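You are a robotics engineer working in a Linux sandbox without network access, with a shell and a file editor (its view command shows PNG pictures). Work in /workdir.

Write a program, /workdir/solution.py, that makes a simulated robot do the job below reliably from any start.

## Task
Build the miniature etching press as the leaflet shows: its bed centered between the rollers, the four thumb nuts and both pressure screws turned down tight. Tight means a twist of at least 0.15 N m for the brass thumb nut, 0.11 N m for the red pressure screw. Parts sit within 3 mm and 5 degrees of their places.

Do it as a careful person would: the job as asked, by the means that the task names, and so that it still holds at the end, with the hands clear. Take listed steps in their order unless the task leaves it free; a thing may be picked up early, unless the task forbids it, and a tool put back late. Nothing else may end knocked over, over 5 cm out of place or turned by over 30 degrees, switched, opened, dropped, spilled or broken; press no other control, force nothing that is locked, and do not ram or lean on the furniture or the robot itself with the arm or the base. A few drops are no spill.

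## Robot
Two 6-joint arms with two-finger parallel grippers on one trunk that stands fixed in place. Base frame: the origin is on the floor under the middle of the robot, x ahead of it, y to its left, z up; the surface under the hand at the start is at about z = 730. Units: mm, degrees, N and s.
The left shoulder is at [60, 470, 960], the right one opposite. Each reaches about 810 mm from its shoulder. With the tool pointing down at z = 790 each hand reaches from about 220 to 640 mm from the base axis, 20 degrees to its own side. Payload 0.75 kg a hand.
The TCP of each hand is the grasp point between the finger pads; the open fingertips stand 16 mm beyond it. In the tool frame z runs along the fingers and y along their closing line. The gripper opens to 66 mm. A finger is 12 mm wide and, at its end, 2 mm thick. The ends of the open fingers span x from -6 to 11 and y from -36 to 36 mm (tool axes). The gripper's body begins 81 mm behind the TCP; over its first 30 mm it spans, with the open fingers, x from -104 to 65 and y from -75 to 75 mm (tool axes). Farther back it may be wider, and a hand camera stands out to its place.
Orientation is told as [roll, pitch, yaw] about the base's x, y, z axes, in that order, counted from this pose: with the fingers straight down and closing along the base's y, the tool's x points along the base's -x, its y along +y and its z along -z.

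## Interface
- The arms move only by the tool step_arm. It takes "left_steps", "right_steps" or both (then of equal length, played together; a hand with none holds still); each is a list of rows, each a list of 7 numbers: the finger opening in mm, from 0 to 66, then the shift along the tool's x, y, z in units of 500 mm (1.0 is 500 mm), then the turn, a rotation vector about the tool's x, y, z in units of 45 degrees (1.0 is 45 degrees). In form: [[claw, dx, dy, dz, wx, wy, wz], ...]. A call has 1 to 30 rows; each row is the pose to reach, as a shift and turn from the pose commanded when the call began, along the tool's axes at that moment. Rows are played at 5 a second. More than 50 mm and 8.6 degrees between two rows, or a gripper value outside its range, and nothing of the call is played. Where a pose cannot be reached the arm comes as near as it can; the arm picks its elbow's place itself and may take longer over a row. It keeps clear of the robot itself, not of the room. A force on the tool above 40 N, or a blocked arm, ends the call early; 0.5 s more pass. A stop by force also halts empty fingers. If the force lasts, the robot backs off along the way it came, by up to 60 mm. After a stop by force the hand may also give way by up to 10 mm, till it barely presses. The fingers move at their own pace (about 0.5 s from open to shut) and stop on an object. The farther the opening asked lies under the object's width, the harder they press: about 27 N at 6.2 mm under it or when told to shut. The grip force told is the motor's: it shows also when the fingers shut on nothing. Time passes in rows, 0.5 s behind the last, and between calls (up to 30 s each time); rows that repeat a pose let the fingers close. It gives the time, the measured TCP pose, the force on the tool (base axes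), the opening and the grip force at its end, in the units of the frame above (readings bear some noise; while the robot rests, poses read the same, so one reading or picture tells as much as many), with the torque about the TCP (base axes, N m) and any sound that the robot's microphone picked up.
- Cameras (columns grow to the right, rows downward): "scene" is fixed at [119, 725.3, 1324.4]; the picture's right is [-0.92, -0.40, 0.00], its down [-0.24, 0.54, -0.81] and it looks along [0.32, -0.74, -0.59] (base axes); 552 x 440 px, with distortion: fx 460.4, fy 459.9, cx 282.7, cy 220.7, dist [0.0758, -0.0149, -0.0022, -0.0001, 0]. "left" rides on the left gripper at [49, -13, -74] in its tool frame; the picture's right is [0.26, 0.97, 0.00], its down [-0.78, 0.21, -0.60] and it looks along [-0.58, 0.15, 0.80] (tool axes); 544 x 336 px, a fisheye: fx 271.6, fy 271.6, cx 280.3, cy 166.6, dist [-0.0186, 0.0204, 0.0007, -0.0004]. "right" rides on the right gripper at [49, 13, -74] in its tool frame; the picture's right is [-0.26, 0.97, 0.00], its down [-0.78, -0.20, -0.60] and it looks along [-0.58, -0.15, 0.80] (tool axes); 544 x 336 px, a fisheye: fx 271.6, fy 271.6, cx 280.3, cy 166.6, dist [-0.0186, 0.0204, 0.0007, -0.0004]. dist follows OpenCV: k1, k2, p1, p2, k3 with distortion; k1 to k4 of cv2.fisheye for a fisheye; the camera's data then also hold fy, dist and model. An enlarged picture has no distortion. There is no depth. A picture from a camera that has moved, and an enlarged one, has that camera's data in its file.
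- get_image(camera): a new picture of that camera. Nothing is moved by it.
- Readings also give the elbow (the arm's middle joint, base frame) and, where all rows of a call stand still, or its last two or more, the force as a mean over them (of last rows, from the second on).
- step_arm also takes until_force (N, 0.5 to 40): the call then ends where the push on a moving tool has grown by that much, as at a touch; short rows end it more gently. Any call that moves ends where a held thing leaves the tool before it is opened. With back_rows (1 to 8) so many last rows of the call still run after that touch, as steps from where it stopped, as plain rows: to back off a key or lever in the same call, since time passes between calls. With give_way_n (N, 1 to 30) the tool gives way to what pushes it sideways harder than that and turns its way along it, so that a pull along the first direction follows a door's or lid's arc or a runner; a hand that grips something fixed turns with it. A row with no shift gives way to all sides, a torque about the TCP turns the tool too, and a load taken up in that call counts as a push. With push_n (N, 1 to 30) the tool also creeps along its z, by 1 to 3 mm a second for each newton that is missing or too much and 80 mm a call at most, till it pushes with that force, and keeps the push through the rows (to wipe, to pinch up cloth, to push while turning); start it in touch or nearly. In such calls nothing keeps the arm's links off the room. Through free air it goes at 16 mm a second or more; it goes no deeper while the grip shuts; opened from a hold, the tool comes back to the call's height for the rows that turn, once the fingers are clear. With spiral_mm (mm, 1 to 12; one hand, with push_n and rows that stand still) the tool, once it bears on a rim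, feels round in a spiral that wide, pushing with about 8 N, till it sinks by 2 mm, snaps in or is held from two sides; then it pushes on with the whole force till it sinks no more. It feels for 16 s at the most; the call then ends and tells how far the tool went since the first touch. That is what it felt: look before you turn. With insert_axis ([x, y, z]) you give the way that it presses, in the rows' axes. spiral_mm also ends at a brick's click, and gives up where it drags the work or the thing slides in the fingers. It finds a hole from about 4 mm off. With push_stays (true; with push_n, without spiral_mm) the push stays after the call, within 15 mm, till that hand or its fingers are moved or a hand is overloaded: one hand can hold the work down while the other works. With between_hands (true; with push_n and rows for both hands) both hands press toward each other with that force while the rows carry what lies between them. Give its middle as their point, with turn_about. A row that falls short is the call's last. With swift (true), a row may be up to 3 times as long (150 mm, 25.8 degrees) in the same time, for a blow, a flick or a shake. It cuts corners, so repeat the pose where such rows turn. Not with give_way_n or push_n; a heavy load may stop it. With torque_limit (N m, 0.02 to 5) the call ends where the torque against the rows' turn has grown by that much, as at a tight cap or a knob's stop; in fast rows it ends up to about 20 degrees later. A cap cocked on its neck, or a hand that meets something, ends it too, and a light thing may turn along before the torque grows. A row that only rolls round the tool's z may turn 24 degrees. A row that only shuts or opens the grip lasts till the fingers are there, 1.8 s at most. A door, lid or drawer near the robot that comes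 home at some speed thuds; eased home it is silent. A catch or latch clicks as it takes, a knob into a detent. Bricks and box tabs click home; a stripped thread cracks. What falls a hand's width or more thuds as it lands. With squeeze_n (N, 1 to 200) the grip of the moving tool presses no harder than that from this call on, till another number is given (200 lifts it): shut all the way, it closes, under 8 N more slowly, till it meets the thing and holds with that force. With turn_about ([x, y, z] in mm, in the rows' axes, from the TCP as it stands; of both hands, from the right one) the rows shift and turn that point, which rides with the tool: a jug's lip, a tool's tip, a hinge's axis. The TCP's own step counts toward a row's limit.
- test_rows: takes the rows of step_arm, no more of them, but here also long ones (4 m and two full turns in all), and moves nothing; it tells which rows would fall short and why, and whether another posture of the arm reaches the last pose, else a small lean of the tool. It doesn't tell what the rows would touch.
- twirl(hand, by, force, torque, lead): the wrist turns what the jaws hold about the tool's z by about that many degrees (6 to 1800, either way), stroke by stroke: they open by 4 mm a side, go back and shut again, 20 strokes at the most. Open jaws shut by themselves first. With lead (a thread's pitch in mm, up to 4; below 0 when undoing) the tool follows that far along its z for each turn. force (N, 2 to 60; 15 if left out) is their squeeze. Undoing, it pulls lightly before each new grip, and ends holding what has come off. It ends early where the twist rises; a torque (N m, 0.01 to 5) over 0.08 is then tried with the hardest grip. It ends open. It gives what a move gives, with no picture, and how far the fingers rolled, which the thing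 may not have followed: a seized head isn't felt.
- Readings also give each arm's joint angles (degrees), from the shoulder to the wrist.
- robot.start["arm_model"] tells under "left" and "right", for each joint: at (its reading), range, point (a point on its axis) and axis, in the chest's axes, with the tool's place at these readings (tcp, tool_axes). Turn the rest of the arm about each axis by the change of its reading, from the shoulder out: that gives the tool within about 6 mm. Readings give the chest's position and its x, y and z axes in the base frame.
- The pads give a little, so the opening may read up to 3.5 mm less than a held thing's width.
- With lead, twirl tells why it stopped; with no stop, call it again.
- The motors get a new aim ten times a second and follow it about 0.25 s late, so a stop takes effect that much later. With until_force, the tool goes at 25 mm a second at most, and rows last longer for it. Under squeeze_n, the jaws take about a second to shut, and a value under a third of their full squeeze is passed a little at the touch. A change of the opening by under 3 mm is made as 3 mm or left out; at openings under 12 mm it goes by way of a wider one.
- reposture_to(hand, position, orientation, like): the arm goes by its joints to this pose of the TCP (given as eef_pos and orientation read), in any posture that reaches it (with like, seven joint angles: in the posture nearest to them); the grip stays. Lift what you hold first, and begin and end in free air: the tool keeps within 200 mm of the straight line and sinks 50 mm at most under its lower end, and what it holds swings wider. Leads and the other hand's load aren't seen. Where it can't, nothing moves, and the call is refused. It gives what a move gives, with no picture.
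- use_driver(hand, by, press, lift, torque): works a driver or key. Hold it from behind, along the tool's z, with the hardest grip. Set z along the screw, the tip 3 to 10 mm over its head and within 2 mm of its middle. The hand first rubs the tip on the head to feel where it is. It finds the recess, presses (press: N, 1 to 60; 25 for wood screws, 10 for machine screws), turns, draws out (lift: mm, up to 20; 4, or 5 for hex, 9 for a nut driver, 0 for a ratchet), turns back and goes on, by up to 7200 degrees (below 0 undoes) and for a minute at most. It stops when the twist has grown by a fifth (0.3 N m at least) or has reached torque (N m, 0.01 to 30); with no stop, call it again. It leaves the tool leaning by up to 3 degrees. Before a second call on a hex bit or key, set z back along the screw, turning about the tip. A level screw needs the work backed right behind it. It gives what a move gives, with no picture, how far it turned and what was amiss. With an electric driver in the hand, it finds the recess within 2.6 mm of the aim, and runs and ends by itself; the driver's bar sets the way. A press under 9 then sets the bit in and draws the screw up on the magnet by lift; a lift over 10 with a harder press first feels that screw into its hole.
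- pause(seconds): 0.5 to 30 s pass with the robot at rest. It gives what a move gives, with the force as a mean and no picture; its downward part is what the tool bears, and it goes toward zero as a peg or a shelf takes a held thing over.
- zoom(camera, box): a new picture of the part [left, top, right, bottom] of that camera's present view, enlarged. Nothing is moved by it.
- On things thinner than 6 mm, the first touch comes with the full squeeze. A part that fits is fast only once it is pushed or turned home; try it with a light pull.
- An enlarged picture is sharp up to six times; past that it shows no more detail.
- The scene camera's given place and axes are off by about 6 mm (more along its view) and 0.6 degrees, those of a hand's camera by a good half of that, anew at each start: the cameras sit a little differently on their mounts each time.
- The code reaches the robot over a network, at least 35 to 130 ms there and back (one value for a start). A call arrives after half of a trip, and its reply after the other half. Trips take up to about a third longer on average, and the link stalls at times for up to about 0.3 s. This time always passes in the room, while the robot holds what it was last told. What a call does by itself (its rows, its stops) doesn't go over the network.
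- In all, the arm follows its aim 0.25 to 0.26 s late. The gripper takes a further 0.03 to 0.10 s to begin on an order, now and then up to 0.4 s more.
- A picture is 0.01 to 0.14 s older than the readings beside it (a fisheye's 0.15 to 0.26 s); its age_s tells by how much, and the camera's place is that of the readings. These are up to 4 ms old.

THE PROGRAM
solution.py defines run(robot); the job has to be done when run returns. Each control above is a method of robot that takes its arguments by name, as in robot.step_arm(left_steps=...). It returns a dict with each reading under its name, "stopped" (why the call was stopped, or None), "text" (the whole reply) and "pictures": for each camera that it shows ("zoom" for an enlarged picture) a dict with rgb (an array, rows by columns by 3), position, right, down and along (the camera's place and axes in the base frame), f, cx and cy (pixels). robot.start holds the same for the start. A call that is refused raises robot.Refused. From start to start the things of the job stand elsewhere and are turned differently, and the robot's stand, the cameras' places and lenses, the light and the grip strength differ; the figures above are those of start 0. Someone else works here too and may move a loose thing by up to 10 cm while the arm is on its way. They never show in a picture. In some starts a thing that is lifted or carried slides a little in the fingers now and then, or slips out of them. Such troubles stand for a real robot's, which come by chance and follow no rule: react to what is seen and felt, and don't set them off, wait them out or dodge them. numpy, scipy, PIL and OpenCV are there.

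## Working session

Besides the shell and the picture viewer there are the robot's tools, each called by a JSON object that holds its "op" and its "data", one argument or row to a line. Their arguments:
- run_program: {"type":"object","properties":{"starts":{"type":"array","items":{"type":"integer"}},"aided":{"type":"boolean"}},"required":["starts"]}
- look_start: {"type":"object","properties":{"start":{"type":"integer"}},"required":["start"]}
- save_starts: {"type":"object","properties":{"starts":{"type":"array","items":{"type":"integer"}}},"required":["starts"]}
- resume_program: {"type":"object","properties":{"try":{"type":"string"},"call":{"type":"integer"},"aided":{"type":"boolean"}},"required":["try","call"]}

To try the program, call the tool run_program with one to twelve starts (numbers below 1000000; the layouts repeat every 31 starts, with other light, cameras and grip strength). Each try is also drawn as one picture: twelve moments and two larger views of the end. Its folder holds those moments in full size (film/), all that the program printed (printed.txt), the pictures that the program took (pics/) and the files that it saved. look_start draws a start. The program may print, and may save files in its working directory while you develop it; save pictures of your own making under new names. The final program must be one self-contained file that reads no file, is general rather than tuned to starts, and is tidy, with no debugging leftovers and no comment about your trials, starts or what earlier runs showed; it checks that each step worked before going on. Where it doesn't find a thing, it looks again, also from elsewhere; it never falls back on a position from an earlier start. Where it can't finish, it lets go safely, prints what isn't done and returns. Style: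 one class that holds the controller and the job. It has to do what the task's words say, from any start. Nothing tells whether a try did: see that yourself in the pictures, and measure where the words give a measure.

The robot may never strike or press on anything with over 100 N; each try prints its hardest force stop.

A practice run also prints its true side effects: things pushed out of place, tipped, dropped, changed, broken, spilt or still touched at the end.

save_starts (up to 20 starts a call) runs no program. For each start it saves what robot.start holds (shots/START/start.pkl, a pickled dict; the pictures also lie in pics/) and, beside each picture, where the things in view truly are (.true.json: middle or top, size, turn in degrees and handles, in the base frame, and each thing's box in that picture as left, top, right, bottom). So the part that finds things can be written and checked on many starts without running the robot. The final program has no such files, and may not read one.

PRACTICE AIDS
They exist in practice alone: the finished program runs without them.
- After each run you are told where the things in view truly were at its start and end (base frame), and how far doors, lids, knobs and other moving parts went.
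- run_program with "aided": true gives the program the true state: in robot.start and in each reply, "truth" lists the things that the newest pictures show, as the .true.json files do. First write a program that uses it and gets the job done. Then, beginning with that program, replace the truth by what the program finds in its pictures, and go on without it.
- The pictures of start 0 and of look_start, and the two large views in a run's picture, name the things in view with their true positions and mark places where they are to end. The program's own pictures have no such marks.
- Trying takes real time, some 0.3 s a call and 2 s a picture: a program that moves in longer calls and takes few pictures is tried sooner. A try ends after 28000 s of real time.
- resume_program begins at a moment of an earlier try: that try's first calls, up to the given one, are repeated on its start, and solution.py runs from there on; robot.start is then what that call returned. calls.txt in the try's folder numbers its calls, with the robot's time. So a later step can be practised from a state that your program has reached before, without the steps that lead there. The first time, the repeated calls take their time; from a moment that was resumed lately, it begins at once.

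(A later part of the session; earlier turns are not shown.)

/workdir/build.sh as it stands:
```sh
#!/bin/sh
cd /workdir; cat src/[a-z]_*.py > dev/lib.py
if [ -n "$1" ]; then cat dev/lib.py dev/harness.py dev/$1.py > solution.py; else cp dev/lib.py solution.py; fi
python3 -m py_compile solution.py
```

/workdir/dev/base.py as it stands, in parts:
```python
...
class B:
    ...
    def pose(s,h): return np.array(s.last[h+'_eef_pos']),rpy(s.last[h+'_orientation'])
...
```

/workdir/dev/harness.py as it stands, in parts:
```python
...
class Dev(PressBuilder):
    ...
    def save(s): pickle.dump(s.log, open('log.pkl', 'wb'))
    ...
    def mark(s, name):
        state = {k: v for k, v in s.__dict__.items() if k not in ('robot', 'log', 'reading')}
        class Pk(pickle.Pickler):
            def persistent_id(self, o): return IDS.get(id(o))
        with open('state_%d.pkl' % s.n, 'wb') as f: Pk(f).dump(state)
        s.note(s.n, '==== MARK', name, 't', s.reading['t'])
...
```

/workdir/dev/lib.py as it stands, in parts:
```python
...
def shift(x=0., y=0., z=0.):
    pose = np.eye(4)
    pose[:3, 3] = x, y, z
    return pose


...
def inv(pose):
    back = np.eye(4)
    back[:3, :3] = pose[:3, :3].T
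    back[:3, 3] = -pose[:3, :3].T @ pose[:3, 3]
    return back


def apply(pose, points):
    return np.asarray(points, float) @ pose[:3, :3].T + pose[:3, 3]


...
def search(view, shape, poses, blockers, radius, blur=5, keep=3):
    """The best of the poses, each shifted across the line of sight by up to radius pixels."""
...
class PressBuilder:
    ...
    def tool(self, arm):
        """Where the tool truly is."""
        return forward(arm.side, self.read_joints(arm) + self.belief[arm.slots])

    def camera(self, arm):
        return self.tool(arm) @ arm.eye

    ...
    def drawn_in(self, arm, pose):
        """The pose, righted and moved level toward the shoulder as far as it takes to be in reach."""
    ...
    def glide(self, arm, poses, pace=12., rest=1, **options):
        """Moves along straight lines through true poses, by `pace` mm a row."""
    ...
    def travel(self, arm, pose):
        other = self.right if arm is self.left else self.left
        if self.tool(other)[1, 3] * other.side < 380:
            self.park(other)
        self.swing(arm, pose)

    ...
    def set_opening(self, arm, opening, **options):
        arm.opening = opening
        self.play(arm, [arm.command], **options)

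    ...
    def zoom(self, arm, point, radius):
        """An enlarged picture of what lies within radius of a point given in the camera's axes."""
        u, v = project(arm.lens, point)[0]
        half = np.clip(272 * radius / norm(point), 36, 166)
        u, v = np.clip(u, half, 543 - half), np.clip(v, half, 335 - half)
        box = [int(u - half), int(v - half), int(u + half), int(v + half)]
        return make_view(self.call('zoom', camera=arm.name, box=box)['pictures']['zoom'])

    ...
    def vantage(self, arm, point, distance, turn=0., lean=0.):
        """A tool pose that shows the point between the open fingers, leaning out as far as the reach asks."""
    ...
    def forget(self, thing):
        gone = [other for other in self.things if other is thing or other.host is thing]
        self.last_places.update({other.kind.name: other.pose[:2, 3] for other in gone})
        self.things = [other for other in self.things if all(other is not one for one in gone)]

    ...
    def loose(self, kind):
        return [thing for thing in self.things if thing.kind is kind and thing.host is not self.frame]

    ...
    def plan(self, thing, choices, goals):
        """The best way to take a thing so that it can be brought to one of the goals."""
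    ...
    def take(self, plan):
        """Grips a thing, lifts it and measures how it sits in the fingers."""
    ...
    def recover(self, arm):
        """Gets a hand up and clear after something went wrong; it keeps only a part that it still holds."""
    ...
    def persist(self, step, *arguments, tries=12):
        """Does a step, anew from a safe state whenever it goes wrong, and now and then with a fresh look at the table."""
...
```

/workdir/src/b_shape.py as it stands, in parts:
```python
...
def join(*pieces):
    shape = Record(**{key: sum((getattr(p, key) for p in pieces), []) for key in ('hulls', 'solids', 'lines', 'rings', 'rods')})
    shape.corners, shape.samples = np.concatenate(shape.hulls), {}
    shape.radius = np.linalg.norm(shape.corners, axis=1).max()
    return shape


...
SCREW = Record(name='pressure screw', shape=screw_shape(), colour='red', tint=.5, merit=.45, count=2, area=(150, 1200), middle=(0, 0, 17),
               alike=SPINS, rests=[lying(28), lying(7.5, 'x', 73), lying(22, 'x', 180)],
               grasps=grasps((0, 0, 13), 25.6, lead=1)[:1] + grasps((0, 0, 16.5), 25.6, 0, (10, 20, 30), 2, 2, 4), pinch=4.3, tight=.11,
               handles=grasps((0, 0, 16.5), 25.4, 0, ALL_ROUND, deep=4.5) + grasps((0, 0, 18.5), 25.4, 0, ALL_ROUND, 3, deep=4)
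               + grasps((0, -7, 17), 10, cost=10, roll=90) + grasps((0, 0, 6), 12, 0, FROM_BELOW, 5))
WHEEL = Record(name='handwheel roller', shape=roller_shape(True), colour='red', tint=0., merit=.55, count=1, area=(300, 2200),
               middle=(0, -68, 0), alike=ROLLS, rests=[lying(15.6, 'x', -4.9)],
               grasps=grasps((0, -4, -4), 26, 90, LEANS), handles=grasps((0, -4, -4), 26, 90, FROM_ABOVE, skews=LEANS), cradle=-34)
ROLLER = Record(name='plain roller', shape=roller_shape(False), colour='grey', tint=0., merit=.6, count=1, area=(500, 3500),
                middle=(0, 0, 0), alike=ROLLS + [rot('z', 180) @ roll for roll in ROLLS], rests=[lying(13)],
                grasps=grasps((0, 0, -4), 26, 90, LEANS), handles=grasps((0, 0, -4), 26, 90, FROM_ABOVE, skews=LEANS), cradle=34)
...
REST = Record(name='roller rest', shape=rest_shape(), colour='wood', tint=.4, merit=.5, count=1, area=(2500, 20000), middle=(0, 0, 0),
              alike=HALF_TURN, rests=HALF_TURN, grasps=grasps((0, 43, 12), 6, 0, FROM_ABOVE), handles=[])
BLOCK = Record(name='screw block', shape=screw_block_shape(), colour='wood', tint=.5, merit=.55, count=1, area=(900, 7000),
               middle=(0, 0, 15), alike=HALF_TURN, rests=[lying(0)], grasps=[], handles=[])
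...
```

View /workdir/pics/a.png

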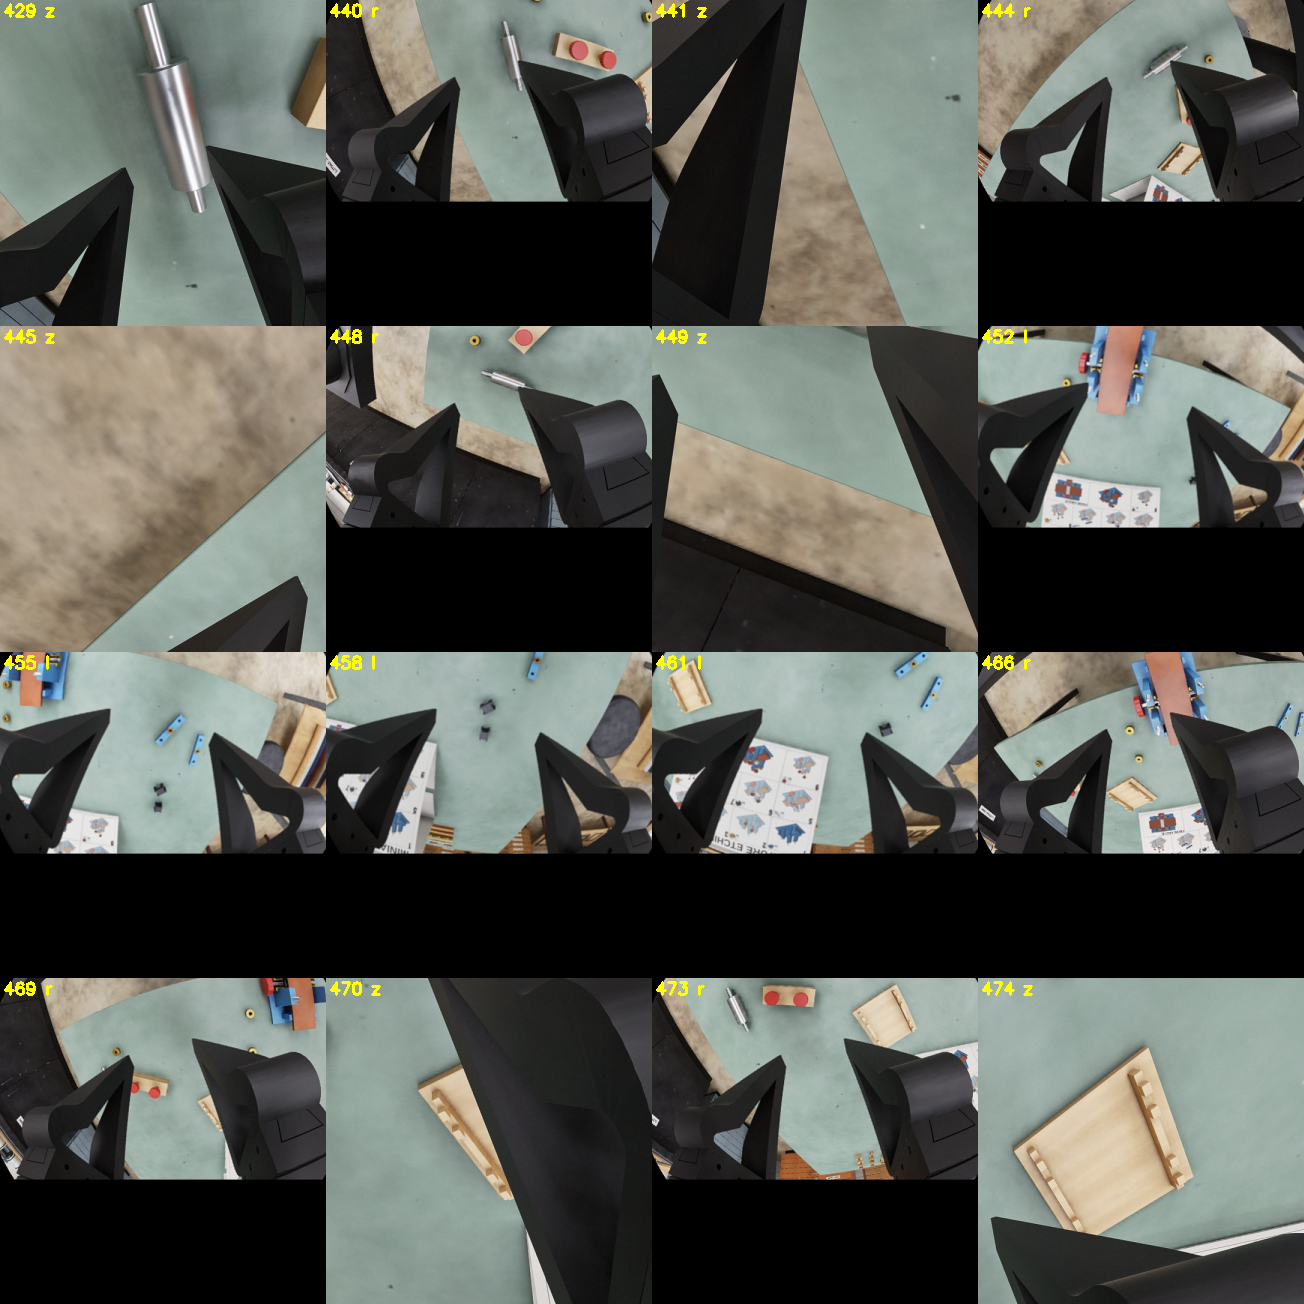

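```bash
cd /workdir; grep -a "FAILED" runs/*/notes.txt | grep -a "left the tool\|has slipped" | python3 -c "
import sys,re,collections
C=collections.Counter()
for l in sys.stdin:
    run=l.split('/')[1]; n=int(l.split('notes.txt:')[1].split()[0]); st=re.findall(r\"'(\w+)'\",l.split(' t ')[-1])
    N=open('runs/%s/notes.txt'%run,errors='ignore').read().split('\n')
    tk=[x for x in N if '-- take' in x and int(x.split()[0])<=n]
    what=' '.join(tk[-1].split()[4:6]) if tk else '?'
    st=[a for a,b in zip(st,st[1:]+['']) if a!=b and a not in('play','follow','fetch','glide')]
    print(run,n,what,re.search(r'row \d+|$',l).group(0),'/'.join(st))
"; ls -d runs/* | wc -l; grep -al "MARK screw_on pressure" runs/*/notes.txt | wc -l
```

```text
037_start16 911 thumb nut row 7 screw_on/turn_down/roll
037_start16 940 thumb nut row 5 screw_on/turn_down/roll
039_start0 499 upper bearing row 5 lay/relay/take/rise
039_start3 451 upper bearing row 4 lay/insert/travel/swing
039_start3 468 upper bearing row 8 lay/take/rise
042_start39 213 thumb nut row 4 place_frame/bring_frame/relay/put_aside/travel/swing
044_start63 218 lower bearing  lay/take/check_hold
044_start63 219 lower bearing row 1 recover/rise
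044_start63 555 upper bearing row 5 lay/relay/put_aside/hop
044_start73 372 bed [482.11 row 7 lay/take/rise
044_start73 499 upper bearing row 8 lay/take/rise
044_start77 909 thumb nut row 8 screw_on/take/rise
044_start79 516 upper bearing  lay/relay/take/check_hold
044_start79 523 upper bearing  lay/put_aside/check_hold
044_start79 536 upper bearing  lay/put_aside/check_hold
044_start79 542 upper bearing  lay/put_aside/check_hold
044_start79 548 upper bearing  lay/put_aside/check_hold
044_start79 561 upper bearing  lay/put_aside/check_hold
044_start79 567 upper bearing  lay/put_aside/check_hold
044_start79 573 upper bearing  lay/put_aside/check_hold
044_start79 586 upper bearing  lay/put_aside/check_hold
044_start79 592 upper bearing  lay/put_aside/check_hold
044_start79 598 upper bearing  lay/put_aside/check_hold
044_start79 611 upper bearing  lay/put_aside/check_hold
044_start79 616 upper bearing  withdraw/put_aside/check_hold
044_start79 622 upper bearing  withdraw/put_aside/check_hold
044_start79 635 upper bearing  withdraw/put_aside/check_hold
045_start65 121 ? row 1 place_frame/bring_frame/move_frame/drive
045_start69 141 lower bearing row 4 lay/insert/travel/swing
045_start70 260 lower bearing row 8 lay/take/rise
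046_start96 121 ? row 2 place_frame/bring_frame/move_frame/drive
046_start98 539 upper bearing row 4 lay/insert/travel/swing
050_start145 102 bridge [266.29 row 10 tumble/travel/swing/reposture
051_start145 581 lower bearing row 4 stand/relay/put_aside/travel/swing
051_start145 715 upper bearing row 5 stand/relay/put_aside/travel/swing
051_start145 1034 bridge [475.41 row 4 stand/relay/put_aside/travel/swing
052_start158 123 ? row 2 place_frame/bring_frame/move_frame/drive
052_start158 656 thumb nut row 7 screw_on/take/rise
056_start55 777 thumb nut row 8 screw_on/take/rise
056_start59 457 upper bearing row 8 lay/take/rise
056_start59 480 upper bearing row 4 lay/insert/travel/swing
059_start50 590 bridge [450.36 row 8 lay/take/rise
059_start61 124 ? row 2 place_frame/bring_frame/move_frame/drive
059_start61 433 plain roller row 2 lay/insert/travel/swing
059_start83 171 thumb nut row 8 place_frame/bring_frame/relay/take/rise
059_start85 143 ? row 2 place_frame/bring_frame/move_frame/drive
059_start85 275 thumb nut  place_frame/bring_frame/relay/put_aside/travel/swing/reposture
059_start85 795 bridge [343.54 row 4 lay/insert/travel/swing
172
76
```

```bash
cd /workdir; cat src/c_vis.py
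```

```text
# ---------------------------------------------------------------- pictures (points are in the camera's axes)

def make_view(picture):
    told = shift(*picture['position'])
    told[:3, :3] = Rotation.from_matrix(np.array([picture[k] for k in ('right', 'down', 'along')]).T).as_matrix()
    rgb = np.ascontiguousarray(picture['rgb'])
    r, g, b = np.moveaxis(np.log(cv2.GaussianBlur(rgb.astype(np.float32), (0, 0), .8) + 14), 2, 0)
    return Record(rgb=rgb, told=told, size=np.array(rgb.shape[1::-1]), tone=np.dstack([(r + g + b) / 3, 1.2 * (r - g), .9 * (b - g)]),
                  f=np.array([picture['f'], picture.get('fy', picture['f'])]), centre=np.array([picture['cx'], picture['cy']]),
                  fisheye=np.r_[picture['dist'][::-1], 1] if picture.get('model') == 'fisheye' else None, responses={})


def project(view, points):
    p = np.atleast_2d(points)
    if view.fisheye is None:
        return p[:, :2] / np.maximum(p[:, 2:], 1.) * view.f + view.centre
    r = np.hypot(p[:, 0], p[:, 1]) + 1e-9
    t = np.arctan2(r, p[:, 2])
    return p[:, :2] * (t * np.polyval(view.fisheye, t * t) / r)[:, None] * view.f + view.centre


def rays(view, pixels):
    xy = (np.atleast_2d(pixels) - view.centre) / view.f
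    if view.fisheye is None:
        return unit(np.c_[xy, np.ones(len(xy))])
    t = bent = np.linalg.norm(xy, axis=1, keepdims=True) + 1e-9
    for _ in range(5):
        t = bent / np.polyval(view.fisheye, t * t)
    return np.c_[xy / bent * np.sin(t), np.cos(t)]


def inside(view, pixels, margin=3):
    return ((pixels >= margin) & (pixels <= view.size - 1 - margin)).all(-1)


def visible(view, shape, pose, blockers, spacing=6.):
    """The edge points that the picture should show, their directions, and what share they are of the unhindered view."""
    eye = inv(pose)[:3, 3]
    step = float(2 ** (np.round(2 * np.log2(spacing * norm(pose[:3, 3]) / view.f[0])) / 2))
    points, ways = edges(shape, step, eye)
    facing = (np.abs((ways * unit(eye - points)).sum(1)) < .97) & ~hides(shape, points, eye, -.12)
    seen = apply(pose, points)
    keep = facing & inside(view, project(view, seen)) & (seen[:, 2] > 15)
    for other, place, grow in blockers:
        back = inv(place)
        keep[keep] = ~hides(other, apply(back, seen[keep]), back[:3, 3], grow)
    return points[keep], ways[keep], keep.sum() / (facing.sum() + 1)


def normals_at(view, pose, points, ways):
    pixels = project(view, apply(pose, points))
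    along = unit(project(view, apply(pose, points + .2 * ways)) - pixels)
    return pixels, np.c_[-along[:, 1], along[:, 0]]


def match(view, pixels, normals, reach):
    """For each edge point: how far along its normal the likeliest colour step lies, and how clear that step is."""
    offsets = np.arange(-np.ceil(reach) - 2, np.ceil(reach) + 2.1)
    profile = 0
    for side in (-1.5, 0, 1.5):
        at = (pixels[:, None] + normals[:, None] * offsets[:, None] + side * normals[:, None, ::-1] * [1, -1]).astype(np.float32)
        profile = profile + cv2.remap(view.tone, at[..., 0], at[..., 1], cv2.INTER_LINEAR, borderMode=cv2.BORDER_REPLICATE) / 3
    slope = np.linalg.norm(profile[:, 2:] - profile[:, :-2], axis=2) / 2
    left, mid, right = slope[:, :-2], slope[:, 1:-1], slope[:, 2:]
    peak = (mid >= left) & (mid > right) & (mid > .012)
    offset = np.where(peak, offsets[2:-2] + .5 * (left - right) / np.minimum(left - 2 * mid + right, -1e-9), 0)
    trust = peak * np.minimum(mid / .07, 1) * (1 + np.minimum(mid, .3))
    best = np.argmax(trust / (1 + (offset / (.4 * reach)) ** 2), axis=1)
    return offset[np.arange(len(best)), best], trust[np.arange(len(best)), best]


def stiffness(slack, pose=np.eye(4)):
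    """The weight of a prior, in the axes of a thing at pose, that is off by slack (shifts, then turns) in outer axes."""
    axes = np.kron(np.eye(2), pose[:3, :3])
    return axes.T @ np.diag(1 / np.array(slack, float) ** 2) @ axes


def fit(view, shape, pose, blockers, stiff, reaches, prior=None):
    """Refines a pose on the picture's edges, looking as many pixels to either side as reaches gives for each round."""
    prior, information = pose if prior is None else prior, stiff
    for turn, reach in enumerate(reaches):
        if turn % 2 == 0:
            points, ways, whole = visible(view, shape, pose, blockers)
        if len(points) < 12:
            return Record(pose=pose, score=0., points=points, whole=whole, information=information)
        pixels, normals = normals_at(view, pose, points, ways)
        offset, trust = match(view, pixels, normals, reach)
        goal = (pixels * normals).sum(1) + offset
        for _ in range(3):
            place, *nudged = ((project(view, apply(pose @ n, points)) * normals).sum(1) for n in [np.eye(4), *NUDGES])
            jacobian = (np.array(nudged) - place).T / .01
            weight = .3 * trust / (1 + ((goal - place) / (.35 * reach)) ** 2) ** 2 * (2 / reach) ** 2
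            information = jacobian.T @ (weight[:, None] * jacobian) + stiff
            pull = jacobian.T @ (weight * (goal - place)) - stiff @ untwist(inv(prior) @ pose)
            pose = pose @ twist(np.linalg.solve(information, pull))
    offset, trust = match(view, *normals_at(view, pose, points, ways), 3)
    score = float(np.mean(np.minimum(trust * 2, 1) * np.exp(-(offset / 2) ** 2)))
    return Record(pose=pose, score=score, points=points, whole=whole, information=information)


def polish(view, shape, found, blockers, stiff, enough=.8):
    """Tries to better a middling fit by starting anew from poses around it."""
    turn = min(160 / shape.radius, 8)
    for _ in range(3):
        if found.score > enough or not len(found.points):
            break
        centre = shift(*found.points.mean(0))
        fits = [fit(view, shape, found.pose @ centre @ twist(sign * size * row) @ inv(centre), blockers, stiff, (*reaches, 5, 3, 2, 2))
                for row in np.diag([3, 3, 3, turn, turn, turn]) for sign in (-1, 1) for size, reaches in ((1, (12, 8)), (.6, ()))]
        best = max(fits, key=lambda other: other.score)
        if best.score < found.score + .02:
            break
        found = best
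    return found


def slopes(view):
    """The products of the colours' gradients at each pixel, and how clear an edge they make."""
    gx, gy = (cv2.Sobel(view.tone, cv2.CV_32F, *d, scale=1 / 8) for d in ((1, 0), (0, 1)))
    xx, xy, yy = (gx * gx).sum(2), (gx * gy).sum(2), (gy * gy).sum(2)
    return xx, xy, yy, np.clip((np.sqrt(xx + yy) - .012) / .05, 0, 1)


def responses(view, blur):
    """For eight edge directions: how near each pixel lies to such an edge."""
    if blur not in view.responses:
        xx, xy, yy, strength = slopes(view)
        maps = []
        for k in range(8):
            c, s = np.cos(k * np.pi / 8), np.sin(k * np.pi / 8)
            layer = (strength * ((c * c * xx + 2 * c * s * xy + s * s * yy) / (xx + yy + 1e-9)) ** 6).astype(np.float32)
            maps.append(cv2.GaussianBlur(cv2.dilate(layer, np.ones((blur | 1,) * 2, np.uint8)), (0, 0), .6 * blur))
        view.responses[blur] = np.array(maps)
    return view.responses[blur]


def search(view, shape, poses, blockers, radius, blur=5, keep=3):
    """The best of the poses, each shifted across the line of sight by up to radius pixels."""
    maps = np.pad(responses(view, blur), ((0, 0), (radius, radius), (radius, radius)))
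    stride = max(1, blur * 3 // 4)
    grid = np.arange(-(radius // stride), radius // stride + 1) * stride
    found = []
    for pose in poses:
        points, ways, _ = visible(view, shape, pose, blockers, spacing=10.)
        if len(points) < 10:
            continue
        pixels, normals = normals_at(view, pose, points, ways)
        way = np.round(np.arctan2(normals[:, 1], normals[:, 0]) * 8 / np.pi).astype(int) % 8
        u, v = (np.round(pixels).astype(int) + radius).T
        score = maps[way[:, None, None], v[:, None, None] + grid[:, None], u[:, None, None] + grid].mean(0)
        dv, du = np.unravel_index(score.argmax(), score.shape)
        a, b = rays(view, [pixels.mean(0), pixels.mean(0) + [grid[du], grid[dv]]])
        found.append((score.max(), shift(*(b - a) * np.linalg.norm(apply(pose, points), axis=1).mean()) @ pose))
    return [pose for _, pose in sorted(found, key=lambda f: -f[0])[:keep]]


def colours(view, table):
    """A mask for each colour of the job, told from the table's own colour in this camera."""
    red, blue = view.tone[..., 1] - table[0], view.tone[..., 2] - table[1]
    glare = (view.tone[..., 0] > 5.25) & (red > .06) & (red < .3) & (blue < 0)
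    return {'table': (np.hypot(red, blue) < .065) & (view.tone[..., 0] > 3.9),
            'blue': (red < -.12) & (blue > .1),
            'brass': (blue < -.17) & (blue < -.85 * red) | glare,
            'wood': (red > .17) & (blue < -.3 * red) & (blue > -.85 * red) | glare,
            'orange': (red > .33) & (red < .85) & (blue > -.4 * red),
            'red': (red > .75) & (blue > -.3 * red),
            'grey': (np.hypot(red - .11, blue - .07) < .075) & (red + blue > .08)}


def pixels_of(view, pose, points):
    u, v = np.clip(project(view, apply(pose, points)).round(), 0, view.size - 1).astype(int).T
    return v, u


def share_on(mask, view, pose, points):
    """The share of a shape's points that fall on the mask."""
    return mask[pixels_of(view, pose, points)].sum() / (len(points) + 1e-9)


def explained(view, shape, found):
    """The share of the picture's edges within a fit's outline that the fit accounts for."""
    strength, dots = slopes(view)[3], np.zeros(view.size[::-1], bool)
    dots[pixels_of(view, found.pose, found.points)] = True
    return strength[grown(dots, 4)].sum() / (strength[grown(silhouette(view, shape, found.pose), 4)].sum() + 1)


def ground_points(view, camera, height=TABLE):
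    """Where each pixel's ray meets the level at that height."""
    v, u = np.mgrid[:view.size[1], :view.size[0]]
    ways = rays(view, np.c_[u.ravel(), v.ravel()]) @ camera[:3, :3].T
    points = camera[:3, 3] + ways * ((height - camera[2, 3]) / np.minimum(ways[:, 2:], -.05))
    return points.reshape(*u.shape, 3)


def silhouette(view, shape, pose):
    mask = np.zeros(view.size[::-1], np.uint8)
    for corners in shape.hulls:
        points = apply(pose, corners)
        if points[:, 2].min() > 5:
            cv2.fillConvexPoly(mask, cv2.convexHull(project(view, points).round().astype(np.int32)), 1)
    return mask > 0


def grown(mask, pixels):
    return cv2.dilate(mask.astype(np.uint8), cv2.getStructuringElement(cv2.MORPH_ELLIPSE, (2 * pixels + 1,) * 2)) > 0
```

```bash
cd /workdir; cat > dev/x23.py <<'E'
def drop(s,t,h):
    p=s.plan(t,t.kind.grasps,[(0.,t.pose)])
    if p.cost==np.inf: return
    s.take(p); a=p.arm
    if h: s.glide(a,[s.drawn_in(a,shift(z=h)@s.tool(a))],30,0)
    try: s.set_opening(a,min(a.span+4,66))
    except RuntimeError: pass
    t.pose=s.tool(a)@a.grip; s.forget(t); a.held=None; s.recover(a)
def run(robot):
    s=Dev(robot); rng=np.random.default_rng(int(robot.start['left_eef_pos'][0]*10))
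    try:
        s.persist(s.calibrate); s.persist(s.survey); s.persist(s.place_frame)
        for kind in (SCREW,SCREW,[WHEEL,ROLLER][rng.integers(2)]):
            ts=[t for t in s.loose(kind) if t.pose[2,2]>.9 or kind is not SCREW]; h=rng.choice([0,0,60])
            if ts:
                try: drop(s,ts[0],h); print(kind.name,h)
                except RuntimeError as e: print(e); [s.recover(a) for a in s.arms]
        s.mark('dropped')
        for k in (BLOCK,REST):
            for t in s.loose(k):
                s.travel(s.right,s.vantage(s.right,t.pose[:3,3],260,0,-15)); s.zoom(s.right,apply(inv(s.camera(s.right)),t.pose[:3,3]),130); print('pic',s.n)
    finally: s.save()
E
./build.sh x23
```

```text
(no output)
```

{"op": "run_program", "data": {
  "starts": [0,2,4,5,6,7,8,10],
  "aided": true
}}

```text
start 0: the program ran to its end; ended at 297 s after 235 calls; force stops 0; side effects: none; picture: runs/060_start0/film.png
truly, at the start (base frame, mm): handwheel roller middle [567.0, -182.0, 755.0], turned -78.0 degrees; miniature press bed middle [525.0, 153.0, 734.0], turned -96.0 degrees; plain steel roller middle [631.0, -158.0, 755.0], turned -78.0 degrees; brass lower bearing middle [387.0, -50.0, 739.0], turned -52.0 degrees; black upper bearing middle [461.0, 235.0, 741.0], turned 49.0 degrees; press bridge middle [509.0, 373.0, 736.0], turned 41.0 degrees; brass lower bearing middle [623.0, 229.0, 739.0], turned 142.0 degrees; black upper bearing middle [547.0, 237.0, 741.0], turned -111.0 degrees; press bridge middle [367.0, 377.0, 736.0], turned -75.0 degrees; brass thumb nut middle [458.0, -87.0, 737.0], turned -87.0 degrees; brass thumb nut middle [347.0, -114.0, 737.0], turned -63.0 degrees; red pressure screw middle [482.0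, -220.0, 758.0], turned -107.0 degrees; brass thumb nut middle [387.0, -219.0, 737.0], turned -67.0 degrees; brass thumb nut middle [333.0, -214.0, 737.0], turned -107.0 degrees; red pressure screw middle [467.0, -270.0, 758.0], turned -107.0 degrees; screw block middle [475.0, -245.0, 741.0], turned -107.0 degrees
truly, at the end (base frame, mm): handwheel roller middle [566.0, -184.0, 755.0], turned -78.0 degrees; miniature press bed middle [525.0, 153.0, 734.0], turned -96.0 degrees; plain steel roller middle [630.0, -158.0, 755.0], turned -78.0 degrees; brass lower bearing middle [430.0, -361.0, 739.0], turned -60.0 degrees; black upper bearing middle [461.0, 235.0, 741.0], turned 49.0 degrees; press bridge middle [509.0, 373.0, 736.0], turned 41.0 degrees; brass lower bearing middle [623.0, 229.0, 739.0], turned 142.0 degrees; black upper bearing middle [547.0, 237.0, 741.0], turned -111.0 degrees; press bridge middle [367.0, 377.0, 736.0], turned -75.0 degrees; brass thumb nut middle [458.0, -87.0, 737.0], turned -87.0 degrees; brass thumb nut middle [347.0, -114.0, 737.0], turned -63.0 degrees; red pressure screw middle [483.0, -222.0, 758.0], turned -102.0 degrees; brass thumb nut middle [387.0, -219.0, 737.0], turned -67.0 degrees; brass thumb nut middle [333.0, -214.0, 737.0], turned -107.0 degrees; red pressure screw middle [467.0, -271.0, 758.0], turned -108.0 degrees; roller rest middle [597.0, -163.0, 743.0], turned -78.0 degrees
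pressure screw 0
pressure screw 0
handwheel roller 0
pic 232
pic 235

start 2: the program ran to its end; ended at 320 s after 249 calls; force stops 0; side effects: none; picture: runs/060_start2/film.png
truly, at the start (base frame, mm): handwheel roller middle [479.0, -266.0, 755.0], turned -80.0 degrees; miniature press bed middle [483.0, 119.0, 734.0], turned -97.0 degrees; plain steel roller middle [544.0, -244.0, 755.0], turned -80.0 degrees; brass lower bearing middle [427.0, 202.0, 739.0], turned 143.0 degrees; black upper bearing middle [582.0, 249.0, 741.0], turned -118.0 degrees; press bridge middle [310.0, -46.0, 736.0], turned -52.0 degrees; brass lower bearing middle [308.0, 102.0, 739.0], turned -155.0 degrees; black upper bearing middle [637.0, 230.0, 741.0], turned 53.0 degrees; press bridge middle [511.0, 324.0, 736.0], turned 50.0 degrees; brass thumb nut middle [321.0, -177.0, 737.0], turned -97.0 degrees; brass thumb nut middle [346.0, -254.0, 737.0], turned -89.0 degrees; red pressure screw middle [522.0, -380.0, 758.0], turned -82.0 degrees; brass thumb nut middle [346.0, -307.0, 737.0], turned -69.0 degrees; brass thumb nut middle [272.0, -365.0, 737.0], turned 101.0 degrees; red pressure screw middle [528.0, -432.0, 758.0], turned -82.0 degrees; miniature press frame middle [465.0, -70.0, 782.0], turned -90.0 degrees
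truly, at the end (base frame, mm): handwheel roller middle [479.0, -266.0, 755.0], turned -80.0 degrees; miniature press bed middle [483.0, 119.0, 734.0], turned -97.0 degrees; plain steel roller middle [535.0, -251.0, 762.0], turned -80.0 degrees; press bridge middle [393.0, -468.0, 736.0], turned -90.0 degrees; brass lower bearing middle [308.0, 102.0, 739.0], turned -155.0 degrees; black upper bearing middle [637.0, 230.0, 741.0], turned 53.0 degrees; brass thumb nut middle [321.0, -177.0, 737.0], turned -97.0 degrees; brass thumb nut middle [346.0, -254.0, 737.0], turned -89.0 degrees; red pressure screw middle [522.0, -380.0, 758.0], turned -82.0 degrees; brass thumb nut middle [346.0, -307.0, 737.0], turned -69.0 degrees; brass thumb nut middle [272.0, -365.0, 737.0], turned 101.0 degrees; red pressure screw middle [528.0, -431.0, 758.0], turned -82.0 degrees; roller rest middle [510.0, -249.0, 743.0], turned -80.0 degrees; screw block middle [525.0, -406.0, 741.0], turned -82.0 degrees; leaflet middle [738.0, -55.0, 863.0], turned -94.0 degrees; miniature press frame middle [315.0, -23.0, 782.0], turned -93.0 degrees
pressure screw 0
pressure screw 0
plain roller 60
pic 246
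pic 249

start 4: the program ran to its end; ended at 300 s after 241 calls; force stops 0; side effects: none; picture: runs/060_start4/film.png
truly, at the start (base frame, mm): handwheel roller middle [406.0, -129.0, 755.0], turned -123.0 degrees; miniature press bed middle [385.0, 214.0, 734.0], turned -59.0 degrees; plain steel roller middle [469.0, -157.0, 755.0], turned -123.0 degrees; brass lower bearing middle [368.0, 325.0, 739.0], turned -176.0 degrees; black upper bearing middle [525.0, 357.0, 741.0], turned 113.0 degrees; press bridge middle [229.0, 309.0, 736.0], turned 101.0 degrees; brass lower bearing middle [563.0, 248.0, 739.0], turned 159.0 degrees; black upper bearing middle [268.0, 374.0, 741.0], turned 120.0 degrees; press bridge middle [562.0, 87.0, 736.0], turned -3.0 degrees; brass thumb nut middle [227.0, -67.0, 737.0], turned -114.0 degrees; brass thumb nut middle [312.0, -106.0, 737.0], turned 97.0 degrees; red pressure screw middle [458.0, -303.0, 758.0], turned -118.0 degrees; brass thumb nut middle [258.0, -143.0, 737.0], turned -107.0 degrees; brass thumb nut middle [209.0, -239.0, 737.0], turned -91.0 degrees; red pressure screw middle [433.0, -349.0, 758.0], turned -118.0 degrees; roller rest middle [441.0, -137.0, 743.0], turned -123.0 degrees
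truly, at the end (base frame, mm): handwheel roller middle [425.0, -148.0, 755.0], turned -98.0 degrees; miniature press bed middle [385.0, 214.0, 734.0], turned -59.0 degrees; plain steel roller middle [469.0, -157.0, 755.0], turned -122.0 degrees; press bridge middle [229.0, 309.0, 736.0], turned 101.0 degrees; brass lower bearing middle [563.0, 248.0, 739.0], turned 159.0 degrees; black upper bearing middle [268.0, 374.0, 741.0], turned 120.0 degrees; press bridge middle [562.0, 87.0, 736.0], turned -3.0 degrees; brass thumb nut middle [458.0, -439.0, 737.0], turned 67.0 degrees; brass thumb nut middle [312.0, -106.0, 737.0], turned 97.0 degrees; red pressure screw middle [458.0, -303.0, 758.0], turned -119.0 degrees; brass thumb nut middle [258.0, -143.0, 737.0], turned -107.0 degrees; brass thumb nut middle [209.0, -239.0, 737.0], turned -91.0 degrees; red pressure screw middle [433.0, -349.0, 758.0], turned -132.0 degrees; roller rest middle [441.0, -137.0, 743.0], turned -123.0 degrees; miniature press frame middle [314.0, 0.0, 782.0], turned -86.0 degrees; screw block middle [445.0, -326.0, 741.0], turned -119.0 degrees
pressure screw 0
pressure screw 0
handwheel roller 60
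pic 238
pic 241

start 5: the program ran to its end; ended at 363 s after 271 calls; force stops 0; side effects: none; picture: runs/060_start5/film.png
truly, at the start (base frame, mm): handwheel roller middle [513.0, -127.0, 755.0], turned -85.0 degrees; miniature press bed middle [485.0, 263.0, 734.0], turned -87.0 degrees; plain steel roller middle [580.0, -111.0, 755.0], turned -85.0 degrees; brass lower bearing middle [320.0, 248.0, 739.0], turned -75.0 degrees; black upper bearing middle [315.0, 191.0, 741.0], turned 168.0 degrees; press bridge middle [462.0, 406.0, 736.0], turned -91.0 degrees; brass lower bearing middle [716.0, 293.0, 739.0], turned -24.0 degrees; black upper bearing middle [268.0, 264.0, 741.0], turned 30.0 degrees; press bridge middle [573.0, 346.0, 736.0], turned 120.0 degrees; brass thumb nut middle [363.0, -53.0, 737.0], turned -129.0 degrees; brass thumb nut middle [283.0, -79.0, 737.0], turned -77.0 degrees; red pressure screw middle [434.0, -236.0, 758.0], turned -99.0 degrees; brass thumb nut middle [324.0, -166.0, 737.0], turned -5.0 degrees; brass thumb nut middle [366.0, -112.0, 737.0], turned -97.0 degrees; red pressure screw middle [426.0, -288.0, 758.0], turned -99.0 degrees; screw block middle [430.0, -262.0, 741.0], turned -99.0 degrees
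truly, at the end (base frame, mm): handwheel roller middle [513.0, -133.0, 755.0], turned -84.0 degrees; miniature press bed middle [485.0, 263.0, 734.0], turned -87.0 degrees; plain steel roller middle [579.0, -111.0, 755.0], turned -84.0 degrees; brass lower bearing middle [320.0, 248.0, 739.0], turned -75.0 degrees; black upper bearing middle [315.0, 191.0, 741.0], turned 168.0 degrees; brass lower bearing middle [716.0, 293.0, 739.0], turned -24.0 degrees; black upper bearing middle [268.0, 264.0, 741.0], turned 30.0 degrees; press bridge middle [573.0, 346.0, 736.0], turned 120.0 degrees; brass thumb nut middle [501.0, -418.0, 737.0], turned 172.0 degrees; brass thumb nut middle [401.0, -378.0, 737.0], turned -122.0 degrees; red pressure screw middle [524.0, -244.0, 739.0], turned -108.0 degrees; brass thumb nut middle [324.0, -166.0, 737.0], turned -5.0 degrees; brass thumb nut middle [366.0, -112.0, 737.0], turned -97.0 degrees; red pressure screw middle [427.0, -287.0, 758.0], turned -98.0 degrees; roller rest middle [545.0, -114.0, 743.0], turned -84.0 degrees; screw block middle [430.0, -262.0, 741.0], turned -98.0 degrees
pressure screw 0
pressure screw 60
handwheel roller 0
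pic 268
pic 271

start 6: the program ran to its end; ended at 340 s after 254 calls; force stops 0; side effects: none; picture: runs/060_start6/film.png
truly, at the start (base frame, mm): handwheel roller middle [499.0, -160.0, 755.0], turned -73.0 degrees; miniature press bed middle [516.0, 176.0, 734.0], turned -87.0 degrees; plain steel roller middle [562.0, -131.0, 755.0], turned -73.0 degrees; brass lower bearing middle [341.0, 293.0, 739.0], turned -61.0 degrees; black upper bearing middle [412.0, 298.0, 741.0], turned -156.0 degrees; press bridge middle [311.0, 165.0, 736.0], turned 37.0 degrees; brass lower bearing middle [643.0, 247.0, 739.0], turned 33.0 degrees; black upper bearing middle [486.0, 252.0, 741.0], turned 166.0 degrees; press bridge middle [580.0, 302.0, 736.0], turned 28.0 degrees; brass thumb nut middle [315.0, -29.0, 737.0], turned -109.0 degrees; brass thumb nut middle [387.0, -121.0, 737.0], turned -62.0 degrees; red pressure screw middle [480.0, -271.0, 758.0], turned -83.0 degrees; brass thumb nut middle [325.0, -183.0, 737.0], turned -81.0 degrees; brass thumb nut middle [411.0, -297.0, 737.0], turned -70.0 degrees; red pressure screw middle [487.0, -323.0, 758.0], turned -83.0 degrees; miniature press frame middle [515.0, 30.0, 782.0], turned -90.0 degrees
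truly, at the end (base frame, mm): handwheel roller middle [499.0, -160.0, 755.0], turned -73.0 degrees; miniature press bed middle [516.0, 176.0, 734.0], turned -87.0 degrees; plain steel roller middle [552.0, -141.0, 762.0], turned -75.0 degrees; brass lower bearing middle [341.0, 293.0, 739.0], turned -61.0 degrees; black upper bearing middle [412.0, 298.0, 741.0], turned -156.0 degrees; press bridge middle [311.0, 165.0, 736.0], turned 37.0 degrees; brass lower bearing middle [643.0, 247.0, 739.0], turned 33.0 degrees; black upper bearing middle [486.0, 252.0, 741.0], turned 166.0 degrees; press bridge middle [580.0, 302.0, 736.0], turned 28.0 degrees; brass thumb nut middle [506.0, -416.0, 737.0], turned -174.0 degrees; brass thumb nut middle [387.0, -121.0, 737.0], turned -62.0 degrees; red pressure screw middle [480.0, -272.0, 758.0], turned -86.0 degrees; brass thumb nut middle [325.0, -183.0, 737.0], turned -81.0 degrees; brass thumb nut middle [411.0, -297.0, 737.0], turned -70.0 degrees; red pressure screw middle [487.0, -323.0, 758.0], turned -81.0 degrees; roller rest middle [528.0, -139.0, 743.0], turned -73.0 degrees
pressure screw 0
pressure screw 0
plain roller 60
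pic 251
pic 254

start 7: the program ran to its end; ended at 227 s after 189 calls; force stops 0; side effects: none; picture: runs/060_start7/film.png
truly, at the start (base frame, mm): handwheel roller middle [572.0, -225.0, 755.0], turned -90.0 degrees; miniature press bed middle [525.0, 167.0, 734.0], turned -93.0 degrees; plain steel roller middle [640.0, -215.0, 755.0], turned -90.0 degrees; brass lower bearing middle [595.0, 275.0, 739.0], turned 38.0 degrees; black upper bearing middle [680.0, 246.0, 741.0], turned -134.0 degrees; press bridge middle [334.0, 172.0, 736.0], turned -29.0 degrees; brass lower bearing middle [426.0, 87.0, 739.0], turned 95.0 degrees; black upper bearing middle [708.0, 188.0, 741.0], turned 70.0 degrees; press bridge middle [521.0, 353.0, 736.0], turned -176.0 degrees; brass thumb nut middle [483.0, -180.0, 737.0], turned -81.0 degrees; brass thumb nut middle [338.0, -112.0, 737.0], turned -81.0 degrees; red pressure screw middle [492.0, -306.0, 758.0], turned -88.0 degrees; brass thumb nut middle [440.0, -123.0, 737.0], turned -51.0 degrees; brass thumb nut middle [418.0, -242.0, 737.0], turned -157.0 degrees; red pressure screw middle [494.0, -358.0, 758.0], turned -88.0 degrees; miniature press frame middle [515.0, -20.0, 782.0], turned -90.0 degrees
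truly, at the end (base frame, mm): handwheel roller middle [559.0, -234.0, 762.0], turned -90.0 degrees; miniature press bed middle [525.0, 167.0, 734.0], turned -93.0 degrees; plain steel roller middle [637.0, -216.0, 755.0], turned -90.0 degrees; brass lower bearing middle [595.0, 275.0, 739.0], turned 38.0 degrees; black upper bearing middle [680.0, 246.0, 741.0], turned -134.0 degrees; press bridge middle [334.0, 172.0, 736.0], turned -29.0 degrees; brass lower bearing middle [426.0, 87.0, 739.0], turned 95.0 degrees; black upper bearing middle [708.0, 188.0, 741.0], turned 70.0 degrees; press bridge middle [521.0, 353.0, 736.0], turned -176.0 degrees; brass thumb nut middle [483.0, -180.0, 737.0], turned -81.0 degrees; brass thumb nut middle [338.0, -112.0, 737.0], turned -81.0 degrees; red pressure screw middle [491.0, -208.0, 752.0], turned 89.0 degrees; brass thumb nut middle [440.0, -123.0, 737.0], turned -51.0 degrees; brass thumb nut middle [418.0, -242.0, 737.0], turned -157.0 degrees; red pressure screw middle [533.0, -345.0, 752.0], turned -26.0 degrees; roller rest middle [603.0, -214.0, 743.0], turned -90.0 degrees
pressure screw 60
pressure screw 0
handwheel roller 60
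pic 186
pic 189

start 8: the program ran to its end; ended at 404 s after 299 calls; force stops 0; side effects: none; picture: runs/060_start8/film.png
truly, at the start (base frame, mm): handwheel roller middle [524.0, -133.0, 755.0], turned -88.0 degrees; miniature press bed middle [466.0, 239.0, 734.0], turned -93.0 degrees; plain steel roller middle [591.0, -120.0, 755.0], turned -88.0 degrees; brass lower bearing middle [617.0, 170.0, 739.0], turned 59.0 degrees; black upper bearing middle [533.0, -29.0, 741.0], turned -113.0 degrees; press bridge middle [318.0, 46.0, 736.0], turned 176.0 degrees; brass lower bearing middle [324.0, 129.0, 739.0], turned -28.0 degrees; black upper bearing middle [324.0, 269.0, 741.0], turned -85.0 degrees; press bridge middle [426.0, 364.0, 736.0], turned -91.0 degrees; brass thumb nut middle [436.0, -44.0, 737.0], turned -107.0 degrees; brass thumb nut middle [301.0, -67.0, 737.0], turned -100.0 degrees; red pressure screw middle [467.0, -263.0, 758.0], turned -60.0 degrees; brass thumb nut middle [448.0, -142.0, 737.0], turned -78.0 degrees; brass thumb nut middle [392.0, -210.0, 737.0], turned -102.0 degrees; red pressure screw middle [493.0, -308.0, 758.0], turned -60.0 degrees; screw block middle [480.0, -285.0, 741.0], turned -60.0 degrees
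truly, at the end (base frame, mm): handwheel roller middle [524.0, -133.0, 755.0], turned -87.0 degrees; miniature press bed middle [466.0, 239.0, 734.0], turned -93.0 degrees; plain steel roller middle [593.0, -123.0, 755.0], turned -87.0 degrees; brass lower bearing middle [617.0, 170.0, 739.0], turned 59.0 degrees; black upper bearing middle [533.0, -29.0, 741.0], turned -113.0 degrees; press bridge middle [508.0, 432.0, 736.0], turned -89.0 degrees; brass lower bearing middle [408.0, 468.0, 739.0], turned 91.0 degrees; brass thumb nut middle [436.0, -44.0, 737.0], turned -107.0 degrees; brass thumb nut middle [502.0, -410.0, 737.0], turned -159.0 degrees; red pressure screw middle [467.0, -264.0, 758.0], turned -61.0 degrees; brass thumb nut middle [448.0, -142.0, 737.0], turned -78.0 degrees; brass thumb nut middle [392.0, -210.0, 737.0], turned -102.0 degrees; red pressure screw middle [588.0, -274.0, 752.0], turned -25.0 degrees; roller rest middle [558.0, -120.0, 743.0], turned -87.0 degrees; screw block middle [480.0, -286.0, 741.0], turned -61.0 degrees; miniature press frame middle [312.0, -14.0, 782.0], turned -87.0 degrees
pressure screw 60
pressure screw 0
plain roller 0
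pic 296
pic 299

start 10: the program ran to its end; ended at 326 s after 251 calls; force stops 0; side effects: none; picture: runs/060_start10/film.png
truly, at the start (base frame, mm): handwheel roller middle [500.0, -240.0, 755.0], turned -99.0 degrees; miniature press bed middle [507.0, 84.0, 734.0], turned -81.0 degrees; plain steel roller middle [569.0, -240.0, 755.0], turned -99.0 degrees; brass lower bearing middle [309.0, -88.0, 739.0], turned -121.0 degrees; black upper bearing middle [661.0, 258.0, 741.0], turned 45.0 degrees; press bridge middle [328.0, 42.0, 736.0], turned -149.0 degrees; brass lower bearing middle [397.0, 311.0, 739.0], turned 174.0 degrees; black upper bearing middle [350.0, 118.0, 741.0], turned 113.0 degrees; press bridge middle [572.0, 222.0, 736.0], turned -87.0 degrees; brass thumb nut middle [417.0, -241.0, 737.0], turned -23.0 degrees; brass thumb nut middle [303.0, -169.0, 737.0], turned -81.0 degrees; red pressure screw middle [428.0, -369.0, 758.0], turned -71.0 degrees; brass thumb nut middle [299.0, -271.0, 737.0], turned -106.0 degrees; brass thumb nut middle [349.0, -250.0, 737.0], turned -114.0 degrees; red pressure screw middle [445.0, -418.0, 758.0], turned -71.0 degrees; miniature press frame middle [465.0, -70.0, 782.0], turned -90.0 degrees
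truly, at the end (base frame, mm): handwheel roller middle [500.0, -240.0, 755.0], turned -99.0 degrees; miniature press bed middle [507.0, 84.0, 734.0], turned -81.0 degrees; plain steel roller middle [557.0, -249.0, 762.0], turned -100.0 degrees; brass lower bearing middle [510.0, -484.0, 739.0], turned -60.0 degrees; black upper bearing middle [661.0, 258.0, 741.0], turned 45.0 degrees; press bridge middle [420.0, 397.0, 736.0], turned -91.0 degrees; brass lower bearing middle [397.0, 311.0, 739.0], turned 174.0 degrees; black upper bearing middle [350.0, 118.0, 741.0], turned 113.0 degrees; press bridge middle [572.0, 222.0, 736.0], turned -87.0 degrees; brass thumb nut middle [417.0, -241.0, 737.0], turned -23.0 degrees; brass thumb nut middle [303.0, -169.0, 737.0], turned -81.0 degrees; red pressure screw middle [519.0, -341.0, 752.0], turned -74.0 degrees; brass thumb nut middle [299.0, -271.0, 737.0], turned -106.0 degrees; brass thumb nut middle [349.0, -250.0, 737.0], turned -114.0 degrees; red pressure screw middle [446.0, -419.0, 758.0], turned -71.0 degrees; roller rest middle [534.0, -233.0, 743.0], turned -99.0 degrees
pressure screw 0
pressure screw 60
plain roller 60
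pic 248
pic 251
```

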